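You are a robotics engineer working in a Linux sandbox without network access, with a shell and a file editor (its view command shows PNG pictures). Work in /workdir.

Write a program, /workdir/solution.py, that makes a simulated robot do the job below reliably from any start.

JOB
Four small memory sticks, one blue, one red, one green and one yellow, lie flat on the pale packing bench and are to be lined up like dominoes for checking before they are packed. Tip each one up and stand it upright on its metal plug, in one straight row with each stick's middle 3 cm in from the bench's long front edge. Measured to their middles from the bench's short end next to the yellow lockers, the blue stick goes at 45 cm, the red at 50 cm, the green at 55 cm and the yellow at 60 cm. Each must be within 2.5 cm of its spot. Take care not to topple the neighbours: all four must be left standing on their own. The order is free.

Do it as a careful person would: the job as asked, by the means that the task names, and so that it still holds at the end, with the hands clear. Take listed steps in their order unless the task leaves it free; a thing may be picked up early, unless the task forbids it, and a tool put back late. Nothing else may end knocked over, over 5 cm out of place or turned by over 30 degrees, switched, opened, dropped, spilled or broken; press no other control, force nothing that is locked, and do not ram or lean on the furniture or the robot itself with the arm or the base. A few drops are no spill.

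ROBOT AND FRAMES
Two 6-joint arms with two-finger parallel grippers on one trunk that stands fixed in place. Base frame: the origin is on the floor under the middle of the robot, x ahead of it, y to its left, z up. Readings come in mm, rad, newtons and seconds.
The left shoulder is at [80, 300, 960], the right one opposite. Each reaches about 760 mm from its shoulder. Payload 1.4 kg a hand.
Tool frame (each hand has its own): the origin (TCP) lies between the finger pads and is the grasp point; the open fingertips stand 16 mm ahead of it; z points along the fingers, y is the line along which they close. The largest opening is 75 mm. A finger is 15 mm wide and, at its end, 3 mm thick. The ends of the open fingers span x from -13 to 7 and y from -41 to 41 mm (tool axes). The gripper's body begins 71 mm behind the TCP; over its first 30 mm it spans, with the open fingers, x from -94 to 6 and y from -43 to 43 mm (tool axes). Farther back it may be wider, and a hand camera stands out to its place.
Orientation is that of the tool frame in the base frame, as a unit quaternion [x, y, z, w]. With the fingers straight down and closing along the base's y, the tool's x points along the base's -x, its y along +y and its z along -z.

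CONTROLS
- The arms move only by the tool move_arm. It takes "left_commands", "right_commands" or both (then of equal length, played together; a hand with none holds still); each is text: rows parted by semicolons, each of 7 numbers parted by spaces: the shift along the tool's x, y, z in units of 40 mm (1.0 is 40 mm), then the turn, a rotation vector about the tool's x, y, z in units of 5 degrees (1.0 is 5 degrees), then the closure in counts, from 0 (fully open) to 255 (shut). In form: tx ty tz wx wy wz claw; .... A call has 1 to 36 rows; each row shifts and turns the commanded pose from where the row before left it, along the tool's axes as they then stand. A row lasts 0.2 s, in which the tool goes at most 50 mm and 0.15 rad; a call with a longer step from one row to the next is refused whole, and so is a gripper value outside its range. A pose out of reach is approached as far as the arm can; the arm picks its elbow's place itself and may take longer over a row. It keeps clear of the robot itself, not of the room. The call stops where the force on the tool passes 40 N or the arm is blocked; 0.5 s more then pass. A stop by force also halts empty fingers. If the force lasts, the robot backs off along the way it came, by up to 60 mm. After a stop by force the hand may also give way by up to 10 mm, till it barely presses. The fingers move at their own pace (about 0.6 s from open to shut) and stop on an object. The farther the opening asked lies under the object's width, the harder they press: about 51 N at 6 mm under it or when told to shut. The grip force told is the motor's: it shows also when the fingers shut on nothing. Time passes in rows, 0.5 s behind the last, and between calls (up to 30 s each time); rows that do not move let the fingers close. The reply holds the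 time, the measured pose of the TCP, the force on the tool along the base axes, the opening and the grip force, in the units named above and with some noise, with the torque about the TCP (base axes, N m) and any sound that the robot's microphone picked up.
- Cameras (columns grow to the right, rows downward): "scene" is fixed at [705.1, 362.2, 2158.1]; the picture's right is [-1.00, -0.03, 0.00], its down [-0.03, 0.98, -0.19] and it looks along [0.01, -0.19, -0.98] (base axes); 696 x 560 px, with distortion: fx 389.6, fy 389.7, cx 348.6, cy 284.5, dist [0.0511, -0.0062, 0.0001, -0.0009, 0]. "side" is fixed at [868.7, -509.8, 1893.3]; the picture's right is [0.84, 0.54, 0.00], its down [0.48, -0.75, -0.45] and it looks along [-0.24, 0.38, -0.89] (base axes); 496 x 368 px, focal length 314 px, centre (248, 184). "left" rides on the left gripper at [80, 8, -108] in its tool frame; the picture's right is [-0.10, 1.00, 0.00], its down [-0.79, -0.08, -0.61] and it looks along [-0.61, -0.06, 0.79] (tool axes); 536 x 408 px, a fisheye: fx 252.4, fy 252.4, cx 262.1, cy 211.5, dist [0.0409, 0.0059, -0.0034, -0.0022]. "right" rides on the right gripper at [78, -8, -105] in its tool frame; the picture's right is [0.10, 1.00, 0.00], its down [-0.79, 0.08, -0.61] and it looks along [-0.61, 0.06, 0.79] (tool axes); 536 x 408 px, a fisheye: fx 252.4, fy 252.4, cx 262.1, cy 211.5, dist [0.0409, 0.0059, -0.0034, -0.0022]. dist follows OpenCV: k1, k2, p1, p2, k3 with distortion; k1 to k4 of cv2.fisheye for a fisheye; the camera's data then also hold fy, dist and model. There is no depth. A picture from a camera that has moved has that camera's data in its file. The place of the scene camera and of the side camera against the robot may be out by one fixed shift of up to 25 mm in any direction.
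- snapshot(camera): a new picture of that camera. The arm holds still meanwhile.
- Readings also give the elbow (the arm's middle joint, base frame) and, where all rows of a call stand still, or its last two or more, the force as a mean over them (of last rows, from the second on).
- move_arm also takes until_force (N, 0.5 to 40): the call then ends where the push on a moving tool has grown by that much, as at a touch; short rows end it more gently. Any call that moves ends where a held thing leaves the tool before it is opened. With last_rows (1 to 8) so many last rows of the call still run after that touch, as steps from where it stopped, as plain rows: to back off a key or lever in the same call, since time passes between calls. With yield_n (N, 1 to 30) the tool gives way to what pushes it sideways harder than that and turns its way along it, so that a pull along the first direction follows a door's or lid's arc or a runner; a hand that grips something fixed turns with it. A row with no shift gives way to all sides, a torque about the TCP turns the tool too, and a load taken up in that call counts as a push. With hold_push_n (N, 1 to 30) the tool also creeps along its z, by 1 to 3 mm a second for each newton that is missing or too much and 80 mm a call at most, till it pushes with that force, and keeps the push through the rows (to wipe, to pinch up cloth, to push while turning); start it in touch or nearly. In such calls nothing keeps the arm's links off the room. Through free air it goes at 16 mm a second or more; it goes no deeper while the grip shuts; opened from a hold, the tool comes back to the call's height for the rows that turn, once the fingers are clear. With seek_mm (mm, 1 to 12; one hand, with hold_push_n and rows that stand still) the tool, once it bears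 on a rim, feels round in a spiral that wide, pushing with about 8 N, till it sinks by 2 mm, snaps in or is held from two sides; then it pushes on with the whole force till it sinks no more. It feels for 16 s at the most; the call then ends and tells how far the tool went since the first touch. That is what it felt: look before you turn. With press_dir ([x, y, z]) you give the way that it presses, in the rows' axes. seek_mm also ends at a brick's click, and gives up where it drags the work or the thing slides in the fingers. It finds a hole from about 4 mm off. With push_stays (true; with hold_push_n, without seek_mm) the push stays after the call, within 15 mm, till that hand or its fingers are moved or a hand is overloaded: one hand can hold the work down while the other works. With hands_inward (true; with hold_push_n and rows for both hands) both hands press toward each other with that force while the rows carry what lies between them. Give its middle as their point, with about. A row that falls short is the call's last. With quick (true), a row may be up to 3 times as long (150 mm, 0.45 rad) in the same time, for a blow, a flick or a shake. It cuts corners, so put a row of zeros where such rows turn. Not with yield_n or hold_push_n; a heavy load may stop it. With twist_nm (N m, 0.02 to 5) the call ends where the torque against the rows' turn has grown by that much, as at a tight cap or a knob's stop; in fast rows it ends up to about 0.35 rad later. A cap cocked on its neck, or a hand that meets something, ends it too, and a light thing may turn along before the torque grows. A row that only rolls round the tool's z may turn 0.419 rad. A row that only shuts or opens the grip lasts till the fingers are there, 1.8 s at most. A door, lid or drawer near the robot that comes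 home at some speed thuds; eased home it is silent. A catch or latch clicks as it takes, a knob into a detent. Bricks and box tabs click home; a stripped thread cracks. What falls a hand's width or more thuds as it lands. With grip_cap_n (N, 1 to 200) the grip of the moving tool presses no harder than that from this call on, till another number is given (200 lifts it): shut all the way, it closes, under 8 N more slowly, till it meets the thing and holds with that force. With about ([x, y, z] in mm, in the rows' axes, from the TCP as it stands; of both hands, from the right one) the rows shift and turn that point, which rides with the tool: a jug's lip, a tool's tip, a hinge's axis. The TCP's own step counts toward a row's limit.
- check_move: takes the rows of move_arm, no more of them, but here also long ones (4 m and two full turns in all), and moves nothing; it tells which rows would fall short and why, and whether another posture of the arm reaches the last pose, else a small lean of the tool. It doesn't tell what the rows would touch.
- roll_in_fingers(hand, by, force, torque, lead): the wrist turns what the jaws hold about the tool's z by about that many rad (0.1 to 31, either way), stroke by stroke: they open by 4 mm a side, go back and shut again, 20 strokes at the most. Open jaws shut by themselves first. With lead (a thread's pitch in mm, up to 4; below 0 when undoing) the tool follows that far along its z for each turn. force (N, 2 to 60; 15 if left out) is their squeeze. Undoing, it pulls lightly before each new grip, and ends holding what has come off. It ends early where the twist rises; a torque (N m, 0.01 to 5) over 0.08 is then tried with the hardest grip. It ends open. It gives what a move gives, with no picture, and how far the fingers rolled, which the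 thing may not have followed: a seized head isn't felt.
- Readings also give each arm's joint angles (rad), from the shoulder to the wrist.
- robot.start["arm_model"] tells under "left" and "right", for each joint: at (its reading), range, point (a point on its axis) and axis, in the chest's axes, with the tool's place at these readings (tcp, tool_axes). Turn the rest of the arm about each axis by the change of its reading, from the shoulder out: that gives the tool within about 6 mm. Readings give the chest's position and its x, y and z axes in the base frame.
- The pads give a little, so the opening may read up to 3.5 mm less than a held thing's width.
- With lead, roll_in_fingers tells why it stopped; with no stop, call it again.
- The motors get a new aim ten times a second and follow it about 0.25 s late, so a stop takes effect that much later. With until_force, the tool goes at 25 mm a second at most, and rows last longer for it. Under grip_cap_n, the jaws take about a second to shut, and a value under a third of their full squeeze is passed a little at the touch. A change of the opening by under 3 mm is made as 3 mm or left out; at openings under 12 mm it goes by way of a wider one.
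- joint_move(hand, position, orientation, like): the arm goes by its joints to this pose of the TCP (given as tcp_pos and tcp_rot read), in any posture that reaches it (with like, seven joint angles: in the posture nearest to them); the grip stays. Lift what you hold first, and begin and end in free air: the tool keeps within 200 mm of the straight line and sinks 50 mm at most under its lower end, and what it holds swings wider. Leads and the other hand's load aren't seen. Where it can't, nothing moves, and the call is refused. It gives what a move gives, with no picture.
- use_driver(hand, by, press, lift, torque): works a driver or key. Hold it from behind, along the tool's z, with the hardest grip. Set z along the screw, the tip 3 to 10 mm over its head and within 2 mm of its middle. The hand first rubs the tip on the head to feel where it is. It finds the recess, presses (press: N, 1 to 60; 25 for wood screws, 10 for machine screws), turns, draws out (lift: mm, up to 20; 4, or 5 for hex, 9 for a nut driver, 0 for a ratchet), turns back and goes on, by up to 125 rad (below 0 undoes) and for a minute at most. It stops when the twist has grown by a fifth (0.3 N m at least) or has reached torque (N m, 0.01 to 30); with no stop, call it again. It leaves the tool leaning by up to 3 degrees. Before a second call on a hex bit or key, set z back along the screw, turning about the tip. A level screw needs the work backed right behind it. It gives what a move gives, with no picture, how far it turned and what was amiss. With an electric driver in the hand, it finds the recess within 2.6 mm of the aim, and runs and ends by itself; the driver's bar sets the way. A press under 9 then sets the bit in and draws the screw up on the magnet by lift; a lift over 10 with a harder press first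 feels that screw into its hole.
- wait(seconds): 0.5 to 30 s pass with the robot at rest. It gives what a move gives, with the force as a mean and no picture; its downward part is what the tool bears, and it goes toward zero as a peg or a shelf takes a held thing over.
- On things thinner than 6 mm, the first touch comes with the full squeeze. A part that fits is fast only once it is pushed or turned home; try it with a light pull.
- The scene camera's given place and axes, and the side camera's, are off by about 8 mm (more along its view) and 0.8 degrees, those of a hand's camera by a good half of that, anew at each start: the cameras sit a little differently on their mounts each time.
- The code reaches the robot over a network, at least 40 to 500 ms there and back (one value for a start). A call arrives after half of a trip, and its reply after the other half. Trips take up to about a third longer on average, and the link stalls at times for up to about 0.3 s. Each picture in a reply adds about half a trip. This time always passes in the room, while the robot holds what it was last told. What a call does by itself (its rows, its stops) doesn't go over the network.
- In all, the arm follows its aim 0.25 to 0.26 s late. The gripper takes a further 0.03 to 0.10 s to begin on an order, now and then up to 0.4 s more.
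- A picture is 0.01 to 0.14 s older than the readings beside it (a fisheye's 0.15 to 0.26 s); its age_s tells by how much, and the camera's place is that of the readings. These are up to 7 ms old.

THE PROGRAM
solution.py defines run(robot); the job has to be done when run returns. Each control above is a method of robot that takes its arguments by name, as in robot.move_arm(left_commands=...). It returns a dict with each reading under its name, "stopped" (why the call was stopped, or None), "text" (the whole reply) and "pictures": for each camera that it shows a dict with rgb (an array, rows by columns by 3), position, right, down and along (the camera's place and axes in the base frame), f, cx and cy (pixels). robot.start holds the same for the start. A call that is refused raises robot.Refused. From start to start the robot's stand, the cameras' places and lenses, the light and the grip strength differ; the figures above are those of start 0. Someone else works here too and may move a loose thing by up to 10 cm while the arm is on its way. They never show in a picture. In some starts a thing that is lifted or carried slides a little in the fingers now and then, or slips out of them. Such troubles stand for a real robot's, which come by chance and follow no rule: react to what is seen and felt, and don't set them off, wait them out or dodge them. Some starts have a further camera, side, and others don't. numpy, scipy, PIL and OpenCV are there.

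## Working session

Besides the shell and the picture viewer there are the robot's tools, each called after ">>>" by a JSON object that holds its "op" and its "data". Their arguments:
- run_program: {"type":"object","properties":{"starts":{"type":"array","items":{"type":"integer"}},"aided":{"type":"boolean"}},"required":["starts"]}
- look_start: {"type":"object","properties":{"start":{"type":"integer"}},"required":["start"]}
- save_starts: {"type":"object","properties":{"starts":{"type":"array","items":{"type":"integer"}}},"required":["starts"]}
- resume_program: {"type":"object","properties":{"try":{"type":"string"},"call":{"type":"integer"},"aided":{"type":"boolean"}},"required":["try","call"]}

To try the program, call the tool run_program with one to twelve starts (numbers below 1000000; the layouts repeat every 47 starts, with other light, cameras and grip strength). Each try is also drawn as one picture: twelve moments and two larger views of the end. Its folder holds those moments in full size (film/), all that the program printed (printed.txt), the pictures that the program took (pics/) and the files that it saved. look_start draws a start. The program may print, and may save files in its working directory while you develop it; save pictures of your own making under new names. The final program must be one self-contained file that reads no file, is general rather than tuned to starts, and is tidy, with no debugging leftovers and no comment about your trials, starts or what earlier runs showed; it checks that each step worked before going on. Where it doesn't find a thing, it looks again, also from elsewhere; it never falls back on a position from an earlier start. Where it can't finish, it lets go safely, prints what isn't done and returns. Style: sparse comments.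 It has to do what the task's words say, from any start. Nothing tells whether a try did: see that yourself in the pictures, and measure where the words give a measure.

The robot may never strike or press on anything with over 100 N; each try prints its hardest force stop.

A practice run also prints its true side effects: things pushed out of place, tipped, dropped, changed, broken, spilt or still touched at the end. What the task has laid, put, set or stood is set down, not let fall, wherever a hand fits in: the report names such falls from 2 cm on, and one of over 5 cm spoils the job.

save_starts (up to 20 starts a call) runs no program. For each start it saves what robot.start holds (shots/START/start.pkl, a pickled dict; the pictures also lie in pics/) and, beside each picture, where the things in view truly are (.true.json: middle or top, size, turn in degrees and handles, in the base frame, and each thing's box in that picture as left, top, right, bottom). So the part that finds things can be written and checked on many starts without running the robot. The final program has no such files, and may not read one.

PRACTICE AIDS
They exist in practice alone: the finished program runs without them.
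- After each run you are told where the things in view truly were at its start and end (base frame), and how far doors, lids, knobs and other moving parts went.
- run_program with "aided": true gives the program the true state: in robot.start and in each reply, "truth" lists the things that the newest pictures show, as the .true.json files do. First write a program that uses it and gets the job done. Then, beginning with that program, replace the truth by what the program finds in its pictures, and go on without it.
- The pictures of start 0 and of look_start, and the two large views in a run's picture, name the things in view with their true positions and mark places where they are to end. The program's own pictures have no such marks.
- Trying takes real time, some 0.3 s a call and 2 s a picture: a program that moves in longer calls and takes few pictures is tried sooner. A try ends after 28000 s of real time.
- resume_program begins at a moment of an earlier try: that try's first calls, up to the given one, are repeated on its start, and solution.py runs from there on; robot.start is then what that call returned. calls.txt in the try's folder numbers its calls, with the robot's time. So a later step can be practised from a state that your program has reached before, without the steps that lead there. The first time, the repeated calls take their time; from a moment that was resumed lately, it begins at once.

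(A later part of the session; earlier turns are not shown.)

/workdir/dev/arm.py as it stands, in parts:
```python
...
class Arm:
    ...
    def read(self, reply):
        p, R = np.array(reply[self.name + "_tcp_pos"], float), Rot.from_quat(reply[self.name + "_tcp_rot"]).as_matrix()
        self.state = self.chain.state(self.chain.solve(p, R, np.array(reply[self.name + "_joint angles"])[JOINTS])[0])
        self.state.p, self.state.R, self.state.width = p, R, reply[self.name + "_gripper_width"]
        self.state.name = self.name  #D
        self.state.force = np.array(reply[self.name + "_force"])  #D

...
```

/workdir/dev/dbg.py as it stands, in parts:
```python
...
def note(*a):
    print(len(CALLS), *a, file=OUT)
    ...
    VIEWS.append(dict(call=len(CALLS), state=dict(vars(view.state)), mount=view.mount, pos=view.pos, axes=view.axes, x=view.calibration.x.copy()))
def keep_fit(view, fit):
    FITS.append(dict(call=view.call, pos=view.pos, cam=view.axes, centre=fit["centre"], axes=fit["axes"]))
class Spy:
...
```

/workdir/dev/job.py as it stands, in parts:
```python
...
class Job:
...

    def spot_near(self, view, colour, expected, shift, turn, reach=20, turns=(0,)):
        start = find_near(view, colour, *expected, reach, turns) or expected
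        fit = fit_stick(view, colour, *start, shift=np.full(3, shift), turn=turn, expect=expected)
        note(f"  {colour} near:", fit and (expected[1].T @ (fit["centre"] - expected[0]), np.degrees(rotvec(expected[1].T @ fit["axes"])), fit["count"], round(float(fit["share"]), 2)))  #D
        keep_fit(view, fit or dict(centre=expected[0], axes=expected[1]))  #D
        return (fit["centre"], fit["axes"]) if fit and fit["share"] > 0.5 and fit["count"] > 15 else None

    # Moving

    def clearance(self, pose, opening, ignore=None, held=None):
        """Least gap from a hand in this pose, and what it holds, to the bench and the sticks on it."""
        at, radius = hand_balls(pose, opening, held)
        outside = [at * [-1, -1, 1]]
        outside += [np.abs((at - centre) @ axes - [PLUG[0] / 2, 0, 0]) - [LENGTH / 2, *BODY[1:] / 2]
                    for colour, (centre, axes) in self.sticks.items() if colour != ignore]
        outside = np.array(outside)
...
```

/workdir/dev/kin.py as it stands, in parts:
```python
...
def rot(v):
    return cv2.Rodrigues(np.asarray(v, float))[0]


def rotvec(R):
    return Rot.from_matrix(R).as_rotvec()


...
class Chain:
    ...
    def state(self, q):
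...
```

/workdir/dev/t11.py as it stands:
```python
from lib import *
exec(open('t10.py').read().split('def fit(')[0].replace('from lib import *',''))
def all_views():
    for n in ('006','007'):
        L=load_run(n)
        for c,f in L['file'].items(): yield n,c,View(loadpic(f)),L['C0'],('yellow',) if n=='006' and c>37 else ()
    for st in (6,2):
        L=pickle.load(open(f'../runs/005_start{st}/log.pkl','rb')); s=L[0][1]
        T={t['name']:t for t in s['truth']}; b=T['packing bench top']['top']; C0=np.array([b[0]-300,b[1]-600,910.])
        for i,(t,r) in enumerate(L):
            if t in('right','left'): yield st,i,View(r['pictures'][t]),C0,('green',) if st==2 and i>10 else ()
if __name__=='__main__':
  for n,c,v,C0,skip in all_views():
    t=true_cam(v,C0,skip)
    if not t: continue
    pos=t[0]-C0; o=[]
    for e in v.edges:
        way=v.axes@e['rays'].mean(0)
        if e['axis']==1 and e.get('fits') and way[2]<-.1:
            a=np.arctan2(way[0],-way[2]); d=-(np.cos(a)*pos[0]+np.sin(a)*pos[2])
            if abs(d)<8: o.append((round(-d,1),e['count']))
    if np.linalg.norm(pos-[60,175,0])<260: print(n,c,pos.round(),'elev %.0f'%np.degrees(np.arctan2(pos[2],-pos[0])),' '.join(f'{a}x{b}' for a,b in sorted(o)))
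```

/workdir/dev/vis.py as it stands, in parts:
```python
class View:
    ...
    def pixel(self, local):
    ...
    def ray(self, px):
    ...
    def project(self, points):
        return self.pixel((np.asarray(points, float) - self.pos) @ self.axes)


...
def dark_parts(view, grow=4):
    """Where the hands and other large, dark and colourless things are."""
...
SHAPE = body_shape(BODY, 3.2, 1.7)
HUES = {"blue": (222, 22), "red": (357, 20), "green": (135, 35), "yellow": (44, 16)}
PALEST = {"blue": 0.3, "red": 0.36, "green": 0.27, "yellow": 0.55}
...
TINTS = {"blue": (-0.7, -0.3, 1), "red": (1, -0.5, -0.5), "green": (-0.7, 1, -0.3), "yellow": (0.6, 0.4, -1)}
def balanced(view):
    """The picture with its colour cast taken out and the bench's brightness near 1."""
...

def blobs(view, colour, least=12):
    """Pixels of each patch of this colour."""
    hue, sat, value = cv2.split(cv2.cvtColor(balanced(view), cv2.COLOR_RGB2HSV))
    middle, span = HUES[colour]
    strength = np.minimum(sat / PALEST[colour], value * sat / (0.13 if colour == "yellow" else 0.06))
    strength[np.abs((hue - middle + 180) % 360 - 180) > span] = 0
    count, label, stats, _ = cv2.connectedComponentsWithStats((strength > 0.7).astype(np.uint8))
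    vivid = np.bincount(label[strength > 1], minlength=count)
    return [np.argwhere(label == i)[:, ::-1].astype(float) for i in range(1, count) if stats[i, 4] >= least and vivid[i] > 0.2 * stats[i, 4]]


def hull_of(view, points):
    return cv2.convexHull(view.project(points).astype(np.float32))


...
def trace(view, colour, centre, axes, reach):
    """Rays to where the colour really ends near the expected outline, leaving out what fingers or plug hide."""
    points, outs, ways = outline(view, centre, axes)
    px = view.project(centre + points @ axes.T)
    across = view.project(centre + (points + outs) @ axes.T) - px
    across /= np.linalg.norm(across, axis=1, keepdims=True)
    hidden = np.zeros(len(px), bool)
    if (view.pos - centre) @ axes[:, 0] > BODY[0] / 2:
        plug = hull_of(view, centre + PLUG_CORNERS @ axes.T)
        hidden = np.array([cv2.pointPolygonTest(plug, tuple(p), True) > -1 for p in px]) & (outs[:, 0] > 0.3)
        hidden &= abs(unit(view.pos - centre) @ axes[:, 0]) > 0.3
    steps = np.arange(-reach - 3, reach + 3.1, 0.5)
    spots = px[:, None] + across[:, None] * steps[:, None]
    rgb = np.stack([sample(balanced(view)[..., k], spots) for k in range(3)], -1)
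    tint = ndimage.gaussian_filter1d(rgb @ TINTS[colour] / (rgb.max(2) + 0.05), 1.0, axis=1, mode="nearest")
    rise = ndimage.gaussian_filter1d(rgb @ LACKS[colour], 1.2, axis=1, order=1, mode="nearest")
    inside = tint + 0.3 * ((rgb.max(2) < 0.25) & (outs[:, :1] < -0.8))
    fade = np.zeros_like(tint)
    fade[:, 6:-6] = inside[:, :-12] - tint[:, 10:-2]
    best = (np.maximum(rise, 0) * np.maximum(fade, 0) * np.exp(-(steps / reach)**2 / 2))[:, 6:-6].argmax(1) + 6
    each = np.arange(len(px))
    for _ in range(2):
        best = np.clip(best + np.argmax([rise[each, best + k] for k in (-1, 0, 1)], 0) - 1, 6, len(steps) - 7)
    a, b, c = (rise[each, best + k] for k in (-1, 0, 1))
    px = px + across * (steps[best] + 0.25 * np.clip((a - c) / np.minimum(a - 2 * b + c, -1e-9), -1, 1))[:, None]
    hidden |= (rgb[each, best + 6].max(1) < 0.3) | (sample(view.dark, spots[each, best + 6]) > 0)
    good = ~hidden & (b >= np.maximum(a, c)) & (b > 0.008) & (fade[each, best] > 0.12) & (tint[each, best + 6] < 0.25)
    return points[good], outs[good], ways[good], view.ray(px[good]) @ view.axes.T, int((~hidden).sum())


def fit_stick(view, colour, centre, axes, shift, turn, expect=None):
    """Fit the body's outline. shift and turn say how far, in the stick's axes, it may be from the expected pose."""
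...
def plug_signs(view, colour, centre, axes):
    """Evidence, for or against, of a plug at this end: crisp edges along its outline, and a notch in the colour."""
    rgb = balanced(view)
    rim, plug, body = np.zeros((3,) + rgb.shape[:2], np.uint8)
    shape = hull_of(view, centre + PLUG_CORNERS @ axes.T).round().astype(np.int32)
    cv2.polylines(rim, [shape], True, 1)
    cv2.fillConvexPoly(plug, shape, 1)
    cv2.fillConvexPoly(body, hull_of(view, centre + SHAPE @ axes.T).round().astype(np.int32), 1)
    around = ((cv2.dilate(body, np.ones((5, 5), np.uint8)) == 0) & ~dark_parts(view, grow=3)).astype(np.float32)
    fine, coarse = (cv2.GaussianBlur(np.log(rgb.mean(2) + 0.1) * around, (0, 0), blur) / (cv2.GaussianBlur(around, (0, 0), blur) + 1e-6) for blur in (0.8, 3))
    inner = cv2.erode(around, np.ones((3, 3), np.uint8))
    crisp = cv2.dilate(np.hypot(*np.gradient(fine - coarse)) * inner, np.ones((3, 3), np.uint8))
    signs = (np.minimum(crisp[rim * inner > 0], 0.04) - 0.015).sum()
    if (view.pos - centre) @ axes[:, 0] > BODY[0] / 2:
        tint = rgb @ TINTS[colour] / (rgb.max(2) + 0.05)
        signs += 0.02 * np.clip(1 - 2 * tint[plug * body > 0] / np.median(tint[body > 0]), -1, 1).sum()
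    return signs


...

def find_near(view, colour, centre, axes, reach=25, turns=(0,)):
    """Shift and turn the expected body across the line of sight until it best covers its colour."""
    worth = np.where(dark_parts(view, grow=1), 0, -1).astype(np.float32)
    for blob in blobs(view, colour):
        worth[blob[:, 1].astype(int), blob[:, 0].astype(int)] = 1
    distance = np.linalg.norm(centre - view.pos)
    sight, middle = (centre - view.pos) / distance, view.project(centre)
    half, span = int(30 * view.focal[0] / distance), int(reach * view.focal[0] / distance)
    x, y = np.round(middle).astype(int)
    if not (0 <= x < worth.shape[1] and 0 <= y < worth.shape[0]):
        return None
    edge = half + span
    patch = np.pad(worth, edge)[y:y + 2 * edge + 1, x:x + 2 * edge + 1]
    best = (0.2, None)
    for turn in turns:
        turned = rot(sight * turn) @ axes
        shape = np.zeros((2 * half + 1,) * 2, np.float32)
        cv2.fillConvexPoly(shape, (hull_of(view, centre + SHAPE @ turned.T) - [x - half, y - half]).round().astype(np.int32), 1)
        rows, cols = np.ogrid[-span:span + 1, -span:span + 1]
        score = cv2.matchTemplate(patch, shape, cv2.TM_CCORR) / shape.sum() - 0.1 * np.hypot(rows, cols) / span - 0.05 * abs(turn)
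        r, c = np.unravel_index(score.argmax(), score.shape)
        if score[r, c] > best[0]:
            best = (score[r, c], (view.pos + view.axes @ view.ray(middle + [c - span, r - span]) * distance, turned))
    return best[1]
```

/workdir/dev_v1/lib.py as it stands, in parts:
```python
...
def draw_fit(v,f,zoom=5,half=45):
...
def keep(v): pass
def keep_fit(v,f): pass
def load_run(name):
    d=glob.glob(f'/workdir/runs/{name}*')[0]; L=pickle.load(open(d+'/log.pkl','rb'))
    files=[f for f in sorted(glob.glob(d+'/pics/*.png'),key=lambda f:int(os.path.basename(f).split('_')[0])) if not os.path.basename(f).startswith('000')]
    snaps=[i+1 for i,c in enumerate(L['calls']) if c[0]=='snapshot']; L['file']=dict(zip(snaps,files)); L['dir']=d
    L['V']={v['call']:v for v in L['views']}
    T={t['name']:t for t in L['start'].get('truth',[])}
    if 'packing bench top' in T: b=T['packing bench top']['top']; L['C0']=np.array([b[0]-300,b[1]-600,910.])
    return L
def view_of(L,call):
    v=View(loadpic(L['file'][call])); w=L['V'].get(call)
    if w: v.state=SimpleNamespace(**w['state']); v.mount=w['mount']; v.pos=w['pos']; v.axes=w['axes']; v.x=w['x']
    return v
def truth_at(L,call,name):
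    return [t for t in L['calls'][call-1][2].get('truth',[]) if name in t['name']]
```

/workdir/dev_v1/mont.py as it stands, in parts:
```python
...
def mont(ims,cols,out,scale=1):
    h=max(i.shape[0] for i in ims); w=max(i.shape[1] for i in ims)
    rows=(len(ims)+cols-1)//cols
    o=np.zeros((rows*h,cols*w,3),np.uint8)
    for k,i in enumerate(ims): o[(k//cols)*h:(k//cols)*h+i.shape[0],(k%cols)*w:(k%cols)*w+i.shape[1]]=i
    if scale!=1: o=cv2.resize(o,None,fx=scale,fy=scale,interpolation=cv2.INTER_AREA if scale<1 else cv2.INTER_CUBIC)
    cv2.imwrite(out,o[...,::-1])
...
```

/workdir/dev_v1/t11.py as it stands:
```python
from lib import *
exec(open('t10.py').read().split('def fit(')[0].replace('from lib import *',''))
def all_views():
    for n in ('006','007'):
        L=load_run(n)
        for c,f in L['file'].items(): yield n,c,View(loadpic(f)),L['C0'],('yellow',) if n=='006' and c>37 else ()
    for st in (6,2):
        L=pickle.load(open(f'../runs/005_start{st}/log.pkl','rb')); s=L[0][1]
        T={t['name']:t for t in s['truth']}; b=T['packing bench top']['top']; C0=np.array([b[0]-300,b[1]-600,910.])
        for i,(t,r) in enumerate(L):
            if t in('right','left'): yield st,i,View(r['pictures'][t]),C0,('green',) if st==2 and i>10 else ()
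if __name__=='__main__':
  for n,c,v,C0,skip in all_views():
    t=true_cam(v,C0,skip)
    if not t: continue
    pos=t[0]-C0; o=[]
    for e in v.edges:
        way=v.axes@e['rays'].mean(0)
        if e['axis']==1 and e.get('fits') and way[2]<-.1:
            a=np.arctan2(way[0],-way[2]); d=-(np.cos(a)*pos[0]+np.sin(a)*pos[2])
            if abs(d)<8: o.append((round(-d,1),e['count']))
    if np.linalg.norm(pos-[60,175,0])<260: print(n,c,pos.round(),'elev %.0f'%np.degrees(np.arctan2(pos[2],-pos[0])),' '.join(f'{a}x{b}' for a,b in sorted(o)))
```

View /workdir/m1.png

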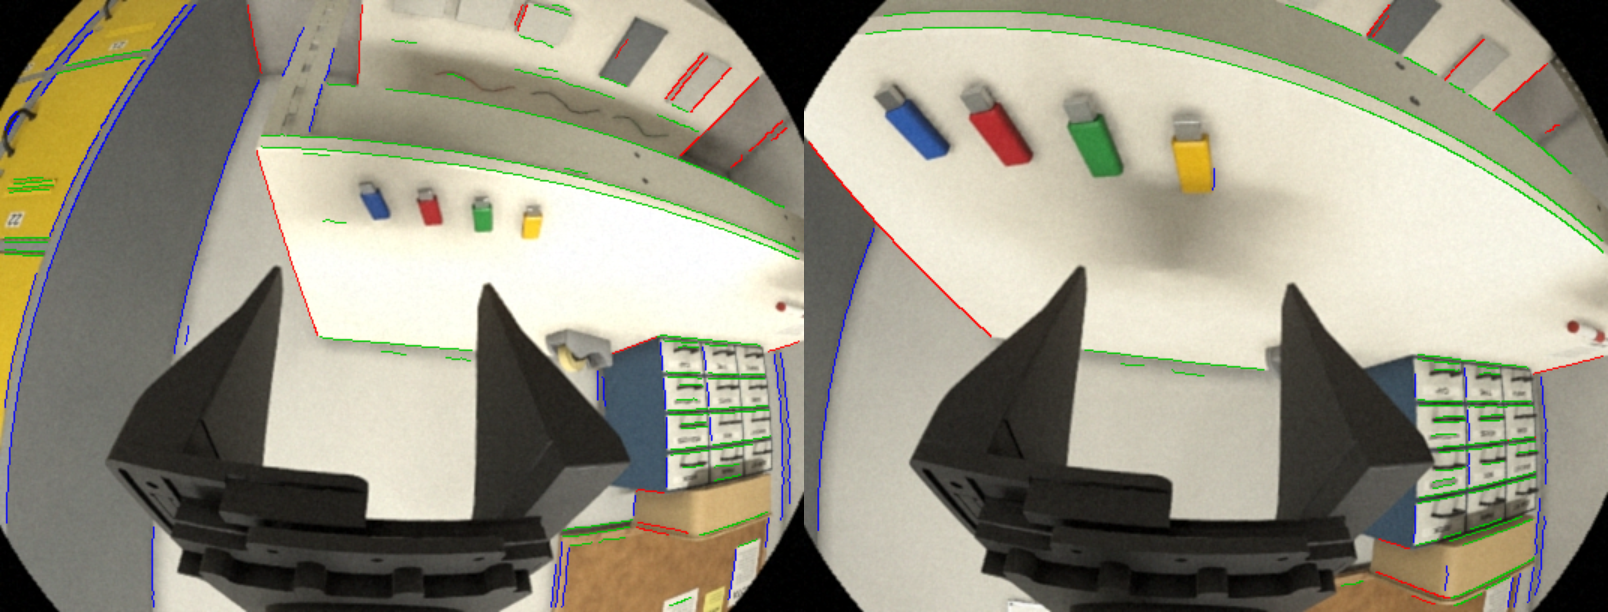

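View /workdir/m2.png

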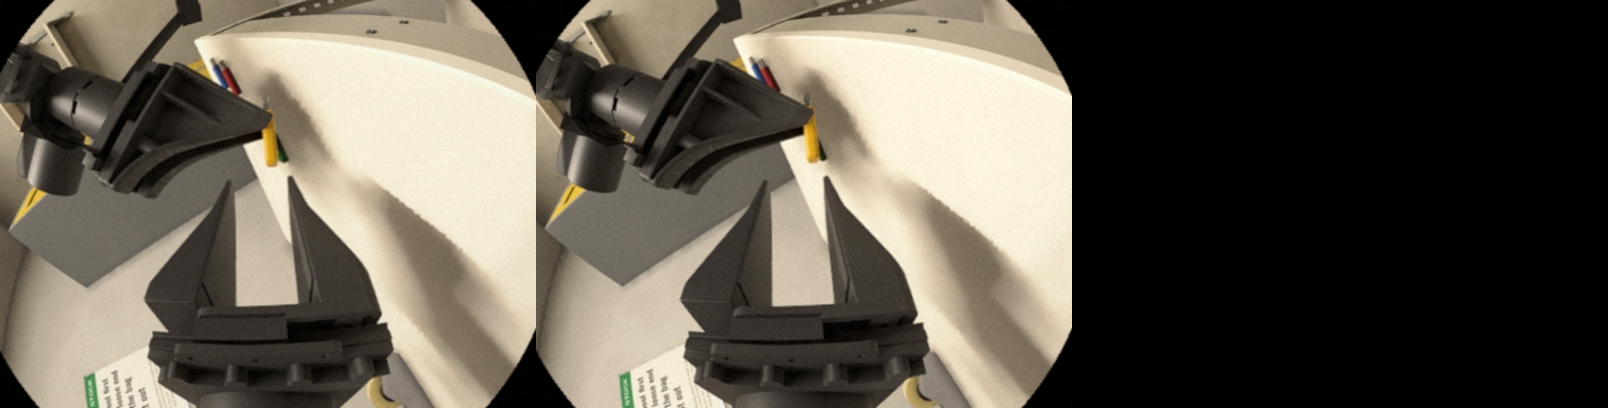

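View /workdir/m3.png

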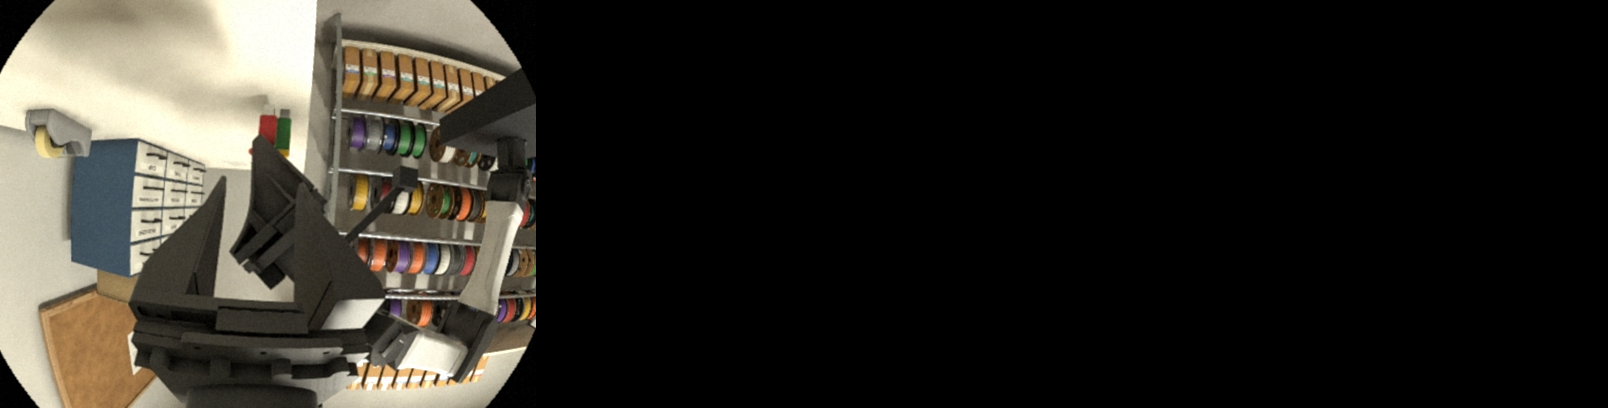

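```bash
cd /workdir/dev; cp -r /workdir/dev /workdir/dev_v2; python - <<'E'
import re
s=open('vis.py').read()
s=s.replace('''def blobs(view, colour, least=12):
    """Pixels of each patch of this colour."""
    hue, sat, value = cv2.split(cv2.cvtColor(balanced(view), cv2.COLOR_RGB2HSV))
    middle, span = HUES[colour]
    strength = np.minimum(sat / PALEST[colour], value * sat / (0.13 if colour == "yellow" else 0.06))
    strength[np.abs((hue - middle + 180) % 360 - 180) > span] = 0
''','''def has_hue(rgb, colour, slack=0):
    middle, span = HUES[colour]
    return np.abs((cv2.cvtColor(rgb, cv2.COLOR_RGB2HSV)[..., 0] - middle + 180) % 360 - 180) <= span + slack


def tint_of(rgb, colour):
    return np.minimum(rgb @ TINTS[colour] / (rgb.max(2) + 0.05), has_hue(rgb, colour, 10))


def blobs(view, colour, least=12):
    """Pixels of each patch of this colour."""
    _, sat, value = cv2.split(cv2.cvtColor(balanced(view), cv2.COLOR_RGB2HSV))
    strength = np.minimum(sat / PALEST[colour], value * sat / (0.13 if colour == "yellow" else 0.06)) * has_hue(balanced(view), colour)
''')
s=s.replace("tint = ndimage.gaussian_filter1d(rgb @ TINTS[colour] / (rgb.max(2) + 0.05), 1.0, axis=1, mode=\"nearest\")","tint = ndimage.gaussian_filter1d(tint_of(rgb, colour), 1.0, axis=1, mode=\"nearest\")")
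s=s.replace("        tint = rgb @ TINTS[colour] / (rgb.max(2) + 0.05)\n","        tint = tint_of(rgb, colour)\n")
i=s.index('def find_near')
s=s[:i]+'''def covering_poses(view, colour, centre, axes, reach, turns):
    """For each turn about the line of sight, the nearby place at which the body best covers its colour."""
    worth = np.where(dark_parts(view, grow=1), 0, -1).astype(np.float32)
    for blob in blobs(view, colour):
        worth[blob[:, 1].astype(int), blob[:, 0].astype(int)] = 1
    distance = np.linalg.norm(centre - view.pos)
    sight, middle = (centre - view.pos) / distance, view.project(centre)
    half, span = int(30 * view.focal[0] / distance), int(reach * view.focal[0] / distance)
    x, y = np.round(middle).astype(int)
    if not (0 <= x < worth.shape[1] and 0 <= y < worth.shape[0]):
        return
    edge = half + span
    patch = np.pad(worth, edge)[y:y + 2 * edge + 1, x:x + 2 * edge + 1]
    rows, cols = np.ogrid[-span:span + 1, -span:span + 1]
    for turn in turns:
        turned = rot(sight * turn) @ axes
        shape = np.zeros((2 * half + 1,) * 2, np.float32)
        cv2.fillConvexPoly(shape, (hull_of(view, centre + SHAPE @ turned.T) - [x - half, y - half]).round().astype(np.int32), 1)
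        score = cv2.matchTemplate(patch, shape, cv2.TM_CCORR) / shape.sum() - 0.1 * np.hypot(rows, cols) / span
        r, c = np.unravel_index(score.argmax(), score.shape)
        if score[r, c] > 0.15:
            yield view.pos + view.axes @ view.ray(middle + [c - span, r - span]) * distance, turned


def find_near(view, colour, expected, shift, turn, reach=20, turns=(0,)):
    """The best fit of a stick within reach of its expected pose, or None."""
    starts = [expected, *covering_poses(view, colour, *expected, reach, turns)]
    fits = [fit_stick(view, colour, *start, shift=np.full(3, shift), turn=turn, expect=expected) for start in starts]
    view.tried = fits  #D
    fits = [fit for fit in fits if fit and fit["share"] > 0.55 and fit["count"] > 15 and np.linalg.norm(fit["centre"] - expected[0]) < reach + 5]
    return max(fits, key=lambda fit: fit["count"] * fit["share"], default=None)
'''
open('vis.py','w').write(s)
s=open('job.py').read()
i=s.index('    def spot_near'); j=s.index('    # Moving')
s=s[:i]+'''    def spot_near(self, view, colour, expected, *doubts, **search):
        fit = find_near(view, colour, expected, *doubts, **search)
        note(f"  {colour} near:", fit and (expected[1].T @ (fit["centre"] - expected[0]), np.degrees(rotvec(expected[1].T @ fit["axes"])), fit["count"], round(float(fit["share"]), 2)), [f and round(float(f["share"]), 2) for f in view.tried])  #D
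        keep_fit(view, fit or dict(centre=expected[0], axes=expected[1]), (colour, expected, doubts, search))  #D
        return fit and (fit["centre"], fit["axes"])

'''+s[j:]
open('job.py','w').write(s)
s=open('dbg.py').read()
s=s.replace('def keep_fit(view, fit):','def keep_fit(view, fit, args=None):').replace('axes=fit["axes"]))','axes=fit["axes"], args=args))')
open('dbg.py','w').write(s)
s=open('lib.py').read()
s=s.replace('def keep_fit(v,f): pass','def keep_fit(v,f,a=None): pass')
open('lib.py','w').write(s)
E
cat > t20.py <<'E'
from lib import *
import re,time
# replay every 'near' of the runs with the new finder
for run in sys.argv[1:]:
    L=load_run(run)
    lines=[l for l in open(L['dir']+'/notes.txt') if ' near: (' in l]
    used={}
    for l in lines:
        call=int(l.split()[0]); colour=l.split()[1]
        nums=[np.array(eval(m)) for m in re.findall(r'array\((\[.*?\])\)',l)]
        old=l.strip().rstrip(')').split(', ')[-2:]
        fs=[f for f in L['fits'] if f['call']==call]; k=used.get(call,0); used[call]=k+1
        if not fs: continue
        f=fs[k]
        ax=f['axes']@rot(-np.radians(nums[1])); c=f['centre']-ax@nums[0]
        v=view_of(L,call); v.pos,v.axes=f['pos'],f['cam']
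        right=v.state.name=='right'
        if right: a=dict(shift=5,turn=(0.01,0.01,0.2),turns=(0,-.25,.25,-.5,.5))
        elif v.state.width<15: a=dict(shift=8,turn=(.01,.03,.02),reach=15)
        elif ax[2,0]<-.9: a=dict(shift=10,turn=(.1,.02,.02))
        else: a=dict(shift=8,turn=(.01,.3,.01),turns=(0,-.2,.2,-.4,.4))
        t=time.time(); g=find_near(v,colour,(c,ax),**a); t=time.time()-t
        new=g and (ax.T@(g['centre']-c),np.degrees(rotvec(ax.T@g['axes'])),g['count'],round(float(g['share']),2))
        flag=(not g) or np.linalg.norm(new[0]-nums[0])>3 or np.linalg.norm(new[1]-nums[1])>2 or g['share']<.7
        if flag or right: print(run,call,colour,'R' if right else 'L',nums[0],nums[1],old,'->',new,[x and round(float(x['share']),2) for x in v.tried],'%.2f'%t,[t_.get('tilt') for t_ in truth_at(L,call,colour)] if right else '')
E
python t20.py 011_start1 011_start2 011_start3 011_start4 011_start5 011_start6 010_start0
```

```text
011_start1 46 yellow L [ -5.4 -40.5  -7.6] [  0.2 -17.3  -0. ] ['35', '0.32'] -> (array([ 7.84, 18.15, -8.85]), array([-0.02, -1.97, -0.  ]), 51, 0.68) [None, 0.68, 0.64, 0.4] 0.08 
011_start1 53 yellow L [ -1.  -23.1  -7.8] [  0.1 -10.2  -0. ] ['43', '0.44'] -> (array([ 4.34, -0.14, -8.59]), array([-0.71, -3.56, -0.03]), 50, 0.61) [None, 0.61, 0.44, 0.41] 0.07 
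011_start1 60 yellow L [  0.9 -16.   -7.9] [ -0.1 -10.   -0. ] ['38', '0.41'] -> (array([ 4.84,  1.54, -8.36]), array([-0.4 , -4.15,  0.01]), 54, 0.65) [None, 0.65, 0.45, 0.44] 0.07 
011_start1 71 yellow L [ -0.5 -20.1  -8.4] [-0.  -8.9 -0. ] ['36', '0.38'] -> None [None, 0.43, 0.43, 0.44] 0.07 
011_start2 33 yellow L [ 2.3  1.4 -0. ] [-1.2  5.4 -0.2] ['50', '0.6'] -> (array([ 1.76, -2.44, -0.18]), array([-1.56,  4.23, -0.38]), 65, 0.75) [0.55, 0.58, 0.57, 0.6, 0.75] 0.10 
011_start2 35 yellow L [-1.9  0.9  1.2] [-1.  -5.5 -0.2] ['74', '0.73'] -> (array([-1.98, -2.74,  1.01]), array([-1.04, -5.8 ,  0.  ]), 82, 0.8) [0.74, 0.75, 0.73, 0.72, 0.8] 0.11 
011_start2 41 yellow L [0.4 0.2 1.1] [0.6 1.7 0.8] ['55', '0.64'] -> (array([0.4 , 0.22, 1.11]), array([0.61, 1.68, 0.81]), 56, 0.65) [0.65, 0.63] 0.06 
011_start2 46 yellow R [-7.6 -3.6  1.5] [-0.   0.  -0.9] ['50', '0.76'] -> (array([-7.37, -3.49,  0.75]), array([-0.01,  0.01, -0.95]), 49, 0.77) [0.77, 0.77, 0.77, 0.77, 0.77] 0.09 [2]
011_start2 90 green L [5.7 6.2 2.4] [ 0.   0.3 -0.1] ['56', '0.62'] -> (array([5.88, 6.8 , 2.43]), array([ 0.04,  0.25, -0.02]), 56, 0.62) [0.62, 0.62, 0.62, 0.62, 0.4, 0.6] 0.11 
011_start2 115 green R [-1.7 -4.2 -5. ] [0.  0.  1.6] ['50', '0.78'] -> (array([-2.07, -4.47, -3.84]), array([-0.01,  0.02,  1.88]), 51, 0.78) [0.78, 0.78, 0.78, 0.78, 0.78, 0.78] 0.10 [2]
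011_start2 151 red L [5.8 6.6 2.4] [ 0.3 -1.  -0.1] ['61', '0.66'] -> (array([6.22, 7.72, 2.5 ]), array([ 0.3 , -0.98, -0.04]), 62, 0.67) [0.65, 0.65, 0.67, 0.65, 0.65, 0.65] 0.11 
011_start2 166 red R [-14.5  -5.8  37.7] [ -0.1   0.  -12.9] ['33', '0.56'] -> (array([-1.03, -1.09,  0.57]), array([-0.01,  0.01, -0.26]), 30, 0.81) [0.76, 0.81, 0.81, 0.43, 0.81, 0.53] 0.10 [1]
011_start3 49 yellow R [-7.2 -4.3  1.2] [-0.   0.  -0.7] ['54', '0.93'] -> (array([-6.86, -4.2 ,  0.25]), array([-0.02,  0.01, -0.68]), 53, 0.93) [0.93, 0.93, 0.93, 0.93, 0.93, 0.93] 0.11 [1]
011_start3 106 green R [-1.5 -3.6 -5. ] [-0.   0.  -0.2] ['49', '0.77'] -> (array([-1.78, -3.72, -4.2 ]), array([-0.03,  0.03, -0.21]), 49, 0.77) [0.77, 0.77, 0.77, 0.77, 0.77, 0.77] 0.10 [1]
011_start3 158 red R [ 0.  -1.6 -3.5] [ 0.   0.  -1.2] ['50', '0.83'] -> (array([-0.3 , -1.72, -2.66]), array([ 0.01,  0.01, -1.28]), 49, 0.82) [0.82, 0.82, 0.82, 0.82, 0.82, 0.82] 0.10 [1]
011_start3 215 blue R [ 3.3  0.2 -4.9] [0.  0.  0.3] ['52', '0.93'] -> (array([ 2.7 , -0.04, -3.29]), array([0.02, 0.02, 0.21]), 51, 0.93) [0.91, 0.91, 0.91, 0.91, 0.91, 0.93] 0.10 [1]
011_start4 48 yellow R [-3.4 -0.4  1.7] [ 0.   0.  -0.7] ['38', '0.7'] -> (array([-3.16, -0.23,  0.58]), array([ 0.  ,  0.  , -0.61]), 41, 0.79) [0.79, 0.79, 0.79, 0.79, 0.79, 0.79] 0.10 [1]
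011_start4 96 green R [-4.4  0.3  4.3] [-0.   0.  -1.3] ['46', '0.88'] -> (array([-4.05,  0.64,  2.93]), array([-0.  ,  0.02, -1.16]), 46, 0.85) [0.85, 0.85, 0.85, 0.85, 0.85, 0.85] 0.10 [1]
011_start4 142 red R [-3. -0.  2.] [-0.   0.   0.7] ['49', '0.75'] -> (array([-2.71,  0.23,  1.13]), array([-0.03,  0.03,  0.86]), 48, 0.74) [0.74, 0.74, 0.74, 0.74, 0.74, 0.74] 0.11 [0]
011_start4 188 blue R [-0.7  2.  -3.4] [-0.   0.  -2.1] ['44', '0.83'] -> (array([-0.95,  1.77, -2.56]), array([ 0.  ,  0.04, -2.15]), 43, 0.81) [0.8, 0.8, 0.8, 0.8, 0.81, 0.8] 0.11 [1]
011_start5 54 yellow R [-4.7 -1.8  3. ] [-0.   0.   0.1] ['48', '0.89'] -> (array([-4.4 , -1.53,  1.97]), array([-0.02,  0.01,  0.14]), 50, 0.91) [0.89, 0.89, 0.91, 0.89, 0.91, 0.89] 0.11 [1]
011_start5 94 green L [-0.6  4.3  0.9] [ 0.1 -1.   0. ] ['68', '0.84'] -> (array([-1.83, -2.34,  0.63]), array([ 0.62, -1.15,  0.04]), 72, 0.89) [0.88, 0.89, 0.86, 0.89, 0.88] 0.10 
011_start5 112 green R [-1.4 -3.5 -1.6] [-0.  0.  2.] ['51', '0.85'] -> (array([-1.45, -3.52, -1.45]), array([-0.01,  0.03,  2.  ]), 51, 0.85) [0.85, 0.85, 0.85, 0.85, 0.85, 0.85] 0.10 [1]
011_start5 163 red R [-2.2 -2.8  4.1] [-0.   0.  -0.7] ['28', '0.74'] -> (array([-1.21, -2.28,  1.21]), array([-0.01, -0.  , -0.84]), 28, 0.76) [0.76, 0.74, 0.76, 0.76, 0.74, 0.74] 0.10 [1]
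011_start5 208 blue R [ 1.6  0.4 -3.1] [-0.   0.   0.1] ['53', '0.93'] -> (array([ 1.39,  0.32, -2.51]), array([0.  , 0.01, 0.11]), 53, 0.93) [0.93, 0.93, 0.93, 0.93, 0.93, 0.93] 0.09 [1]
011_start6 50 yellow R [-7.  -5.1  1.2] [-0.  -0.  -1.3] ['50', '0.78'] -> (array([-6.78, -5.  ,  0.48]), array([-0.  , -0.  , -1.31]), 51, 0.77) [0.77, 0.77, 0.77, 0.77, 0.77, 0.77] 0.10 [1]
011_start6 103 green R [-2.5 -3.6 -3.1] [-0.   0.   0.7] ['49', '0.83'] -> (array([-2.64, -3.67, -2.65]), array([-0.01,  0.02,  0.7 ]), 49, 0.83) [0.83, 0.83, 0.83, 0.83, 0.83, 0.83] 0.10 [1]
011_start6 154 red R [-3.  -3.6  3.8] [-0.   0.  -1.4] ['29', '0.78'] -> (array([-2.22, -3.25,  1.65]), array([-0.01,  0.02, -1.26]), 29, 0.83) [0.81, 0.83, 0.81, 0.83, 0.81, 0.81] 0.10 [1]
011_start6 206 blue R [ 1.3 -1.2 -4.4] [ 0.   0.  -0.4] ['46', '0.88'] -> (array([ 0.8 , -1.37, -2.98]), array([ 0.03,  0.01, -0.62]), 46, 0.88) [0.88, 0.88, 0.88, 0.88, 0.88, 0.88] 0.11 [1]
010_start0 54 yellow R [-6.3 -5.3  2.8] [-0.   0.  -1.3] ['50', '0.82'] -> (array([-5.92, -5.11,  1.51]), array([-0.02,  0.01, -1.24]), 50, 0.77) [0.77, 0.77, 0.77, 0.77, 0.77, 0.77] 0.11 [1]
010_start0 120 green R [-2.8 -3.2 -4.2] [0. 0. 3.] ['42', '0.86'] -> (array([-3.21, -3.3 , -2.92]), array([0.01, 0.02, 2.78]), 42, 0.84) [0.84, 0.84, 0.84, 0.84] 0.07 [1]
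010_start0 139 green L [2.3 0.7 0.7] [3.5 0.9 0.1] ['103', '1.0'] -> (array([2.18, 0.38, 0.6 ]), array([1.2 , 1.11, 0.05]), 103, 1.0) [1.0, 1.0] 0.05 
010_start0 175 red R [-6.3 -2.5 13.4] [-0.1  0.  -8.1] ['25', '0.46'] -> (array([-0.51, -1.23, -3.61]), array([-0.02,  0.02, -0.28]), 32, 0.78) [0.74, 0.78, 0.78, 0.73, 0.78, 0.73] 0.10 [1]
010_start0 304 blue R [ 1.5 -0.8 -8.5] [-0.   0.  -0.8] ['44', '0.83'] -> (array([ 0.77, -1.05, -6.26]), array([ 0.01,  0.03, -0.77]), 45, 0.87) [0.87, 0.87, 0.87, 0.87, 0.85, 0.85] 0.11 [1]
```

```bash
cd /workdir/dev; cat > t21.py <<'E'
from lib import *
import re
ims=[]
for run,call in [('011_start1',46),('011_start1',71),('011_start2',33),('011_start2',90),('011_start2',41),('011_start2',151)]:
    L=load_run(run)
    l=[l for l in open(L['dir']+'/notes.txt') if ' near: (' in l and l.startswith(f'{call} ')][0]
    colour=l.split()[1]
    nums=[np.array(eval(m)) for m in re.findall(r'array\((\[.*?\])\)',l)]
    f=[f for f in L['fits'] if f['call']==call][0]
    ax=f['axes']@rot(-np.radians(nums[1])); c=f['centre']-ax@nums[0]
    v=view_of(L,call); v.pos,v.axes=f['pos'],f['cam']
    a=dict(shift=8,turn=(.01,.3,.01),turns=(0,-.2,.2,-.4,.4)) if v.state.width>15 else dict(shift=8,turn=(.01,.03,.02),reach=15)
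    g=find_near(v,colour,(c,ax),**a) or max([t for t in v.tried if t],key=lambda t:t['share'])
    im=draw_fit(v,g,7,38)
    P,O,W,rays,n=trace(v,colour,g['centre'],g['axes'],2)
    x0=v.project(g['centre']).round().astype(int)-38
    for p in v.pixel(rays@v.axes): cv2.circle(im,tuple((((p-x0)+.5)*7).astype(int)),2,(0,0,0),-1)
    print(len(P),n,g['count'],g['share'])
    ims.append(im)
mont(ims,3,'../m1.png')
E
python t21.py
```

```text
51 70 51 0.68
55 93 41 0.44086021505376344
72 88 65 0.7471264367816092
61 91 56 0.6153846153846154
78 85 56 0.6511627906976745
64 94 62 0.6666666666666666
```

View /workdir/m1.png

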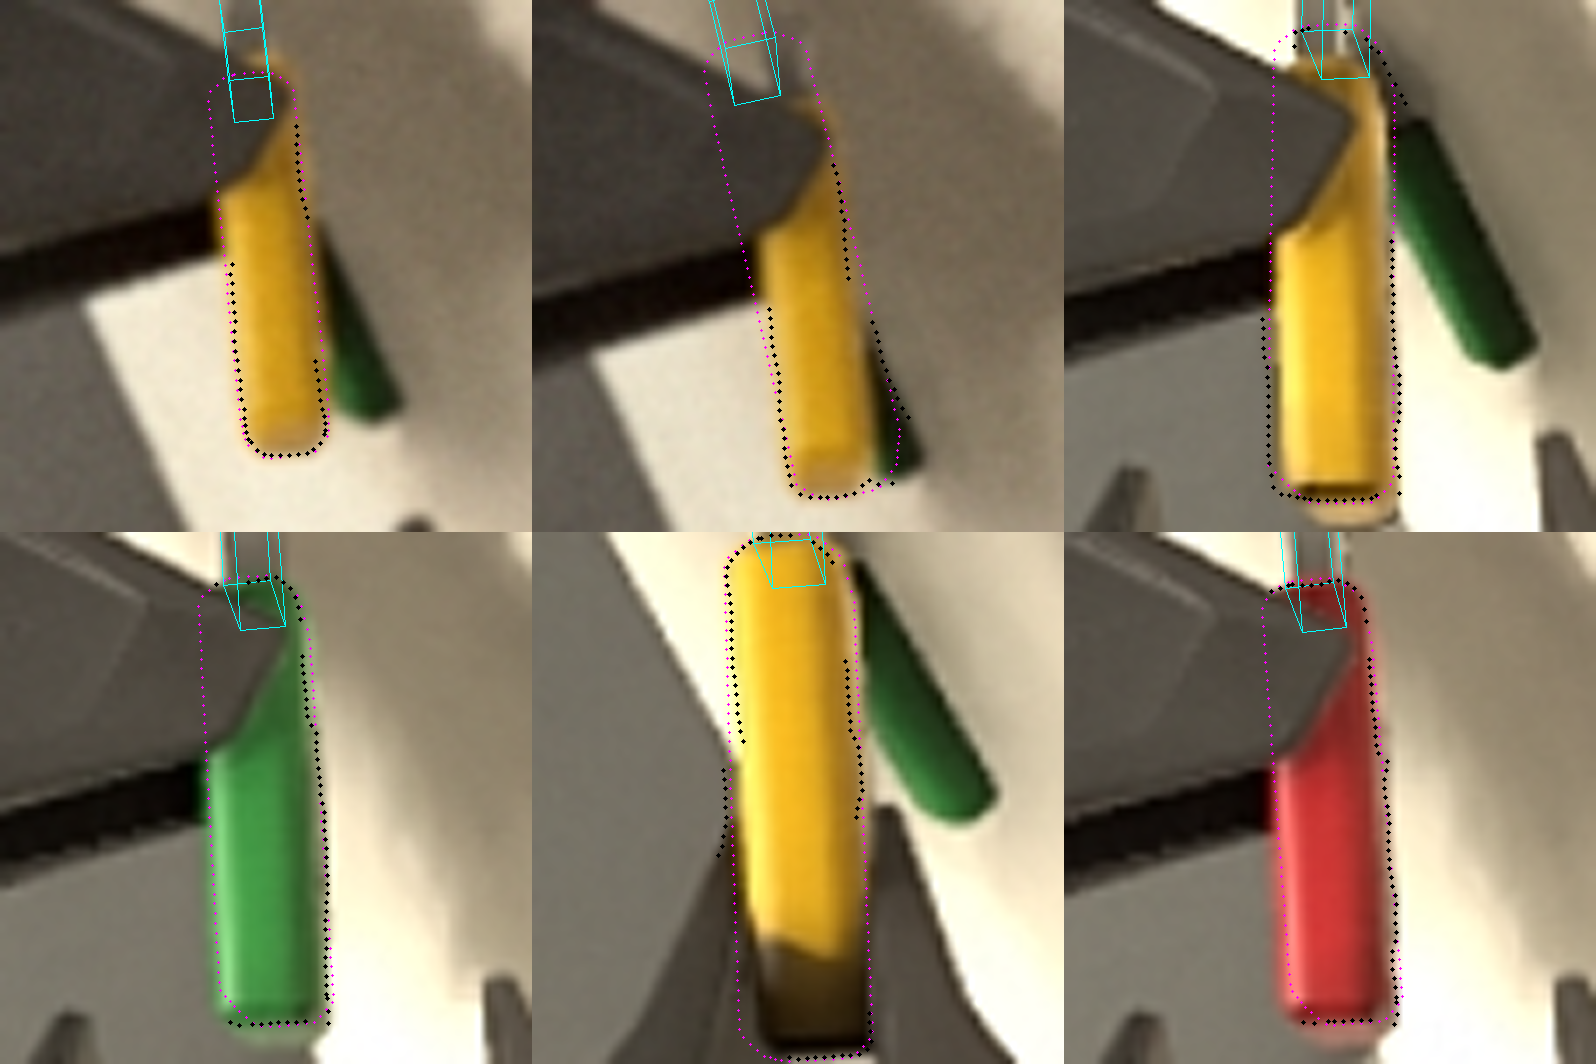

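```bash
cd /workdir/dev; cat t12.py; python t12.py 2>&1 | tail -8; sed -i 's/fade\[:, 6:-6\] = inside\[:, :-12\] - tint\[:, 10:-2\]/fade[:, 6:-6] = inside[:, :-12] - np.maximum(tint[:, 10:-2], PALEST[colour] - 0.3)/' vis.py; python t12.py 2>&1 | tail -8; python t21.py;  python t20.py 011_start1 011_start2 011_start3 011_start4 011_start5 011_start6 010_start0 | grep " L "
```

```text
from t11 import *
rows=[]
for n,c,v,C0,skip in all_views():
    v.edges=straight_edges(v,dark_parts(v)); v.axes,C=room_axes(v,v.edges); o=[]
    for k,col in enumerate(HUES):
        for f in lying_sticks(v,col,910):
            r=np.linalg.norm(f['centre']-v.pos); yaw=np.degrees(np.arctan2(f['axes'][1,0],f['axes'][0,0]))%360
            rows.append((n,c,col,round(r),round(yaw),sorted(f['all'])[::-1],(f['centre']-C0).round(),round(f['share'],2),round(f['badness'],3)))
pickle.dump(rows,open('rows.pkl','wb'))
good=[r for r in rows if abs(r[4]-200)<10]
print(len(rows),len(good)); m=np.array([r[5][0]-r[5][-1] for r in good]); print(np.percentile(m,[0,2,10,50]),np.percentile([r[5][0] for r in good],[0,2,10,50]),np.percentile([r[7] for r in good],[0,2,10,50]),np.percentile([r[8] for r in good],[50,90,98,100]))
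for r in rows:
    if abs(r[4]-200)>=10 or r[5][0]-r[5][-1]<.25: print(*r)
007 11 red 388 267 [0.64, -0.02] [ 87. 855.  37.] 0.87 0.057
007 13 blue 394 200 [0.28, 0.13] [59. 95. 11.] 1.0 0.028
6 17 blue 404 199 [0.3, 0.07] [57. 96. -0.] 1.0 0.027
6 22 blue 411 200 [0.28, 0.08] [64. 99.  6.] 1.0 0.025
2 15 blue 442 199 [0.3, 0.08] [61. 91.  6.] 1.0 0.028
2 19 blue 373 198 [0.33, 0.11] [61. 91.  6.] 1.0 0.015
2 23 blue 463 201 [0.28, 0.11] [ 58. 100.   3.] 1.0 0.029
2 29 blue 505 197 [0.26, 0.18] [60. 96.  2.] 1.0 0.033
007 11 red 389 267 [0.59, -0.04] [ 88. 856.  37.] 0.86 0.057
007 13 blue 394 200 [0.28, 0.13] [59. 95. 11.] 1.0 0.028
6 17 blue 404 199 [0.3, 0.07] [57. 96. -0.] 1.0 0.027
6 22 blue 411 200 [0.28, 0.08] [64. 99.  6.] 1.0 0.025
2 15 blue 442 199 [0.3, 0.08] [61. 91.  6.] 1.0 0.028
2 19 blue 373 198 [0.33, 0.11] [61. 91.  6.] 1.0 0.015
2 23 blue 463 201 [0.28, 0.11] [ 58. 100.   3.] 1.0 0.029
2 29 blue 505 197 [0.26, 0.18] [60. 96.  2.] 1.0 0.033
51 72 51 0.7083333333333334
58 92 42 0.45652173913043476
64 101 55 0.55
61 91 56 0.6153846153846154
77 84 55 0.6547619047619048
63 94 59 0.6413043478260869
011_start1 46 yellow L [ -5.4 -40.5  -7.6] [  0.2 -17.3  -0. ] ['35', '0.32'] -> None [None, 0.71, 0.71, 0.69] 0.08 
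011_start1 53 yellow L [ -1.  -23.1  -7.8] [  0.1 -10.2  -0. ] ['43', '0.44'] -> None [None, 0.43, 0.43, 0.44] 0.08 
011_start1 60 yellow L [  0.9 -16.   -7.9] [ -0.1 -10.   -0. ] ['38', '0.41'] -> None [None, 0.41, 0.41, 0.42] 0.08 
011_start1 71 yellow L [ -0.5 -20.1  -8.4] [-0.  -8.9 -0. ] ['36', '0.38'] -> None [None, 0.46, 0.46, 0.45] 0.08 
011_start2 33 yellow L [ 2.3  1.4 -0. ] [-1.2  5.4 -0.2] ['50', '0.6'] -> None [0.47, 0.47, 0.53, 0.5, 0.55] 0.10 
011_start2 41 yellow L [0.4 0.2 1.1] [0.6 1.7 0.8] ['55', '0.64'] -> (array([0.38, 0.28, 1.09]), array([0.66, 1.61, 0.68]), 55, 0.65) [0.65, 0.65] 0.06 
011_start2 90 green L [5.7 6.2 2.4] [ 0.   0.3 -0.1] ['56', '0.62'] -> (array([5.88, 6.8 , 2.43]), array([ 0.04,  0.25, -0.02]), 56, 0.62) [0.62, 0.62, 0.62, 0.62, 0.39, 0.6] 0.12 
011_start2 151 red L [5.8 6.6 2.4] [ 0.3 -1.  -0.1] ['61', '0.66'] -> (array([6.22, 7.84, 2.49]), array([ 0.35, -0.97, -0.03]), 59, 0.64) [0.63, 0.63, 0.64, 0.63, 0.63, 0.62] 0.12 
011_start5 94 green L [-0.6  4.3  0.9] [ 0.1 -1.   0. ] ['68', '0.84'] -> (array([-1.83, -2.34,  0.63]), array([ 0.62, -1.15,  0.04]), 72, 0.89) [0.88, 0.89, 0.86, 0.89, 0.88] 0.10 
011_start6 32 yellow L [0.2 0.1 0.2] [ 0.1 -0.1  0.1] ['82', '0.85'] -> (array([0.64, 4.37, 0.3 ]), array([0.1 , 0.12, 0.03]), 80, 0.82) [0.82, 0.82, 0.82, 0.82, 0.7] 0.10 
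011_start6 34 yellow L [ 0.2 -1.1  0.3] [ 0.   0.6 -0. ] ['90', '0.78'] -> (array([0.31, 3.55, 0.39]), array([-0.67,  0.73, -0.09]), 93, 0.85) [0.84, 0.84, 0.84, 0.84, 0.85] 0.11 
010_start0 36 yellow L [2.7 4.8 1.3] [-0.1  0.7 -0. ] ['69', '0.71'] -> (array([3.44, 8.49, 1.33]), array([ 0.28,  0.76, -0.04]), 66, 0.69) [0.68, 0.68, 0.69, 0.68, 0.67] 0.10 
010_start0 139 green L [2.3 0.7 0.7] [3.5 0.9 0.1] ['103', '1.0'] -> (array([2.18, 0.38, 0.6 ]), array([1.2 , 1.11, 0.05]), 103, 1.0) [1.0, 1.0] 0.06 
```

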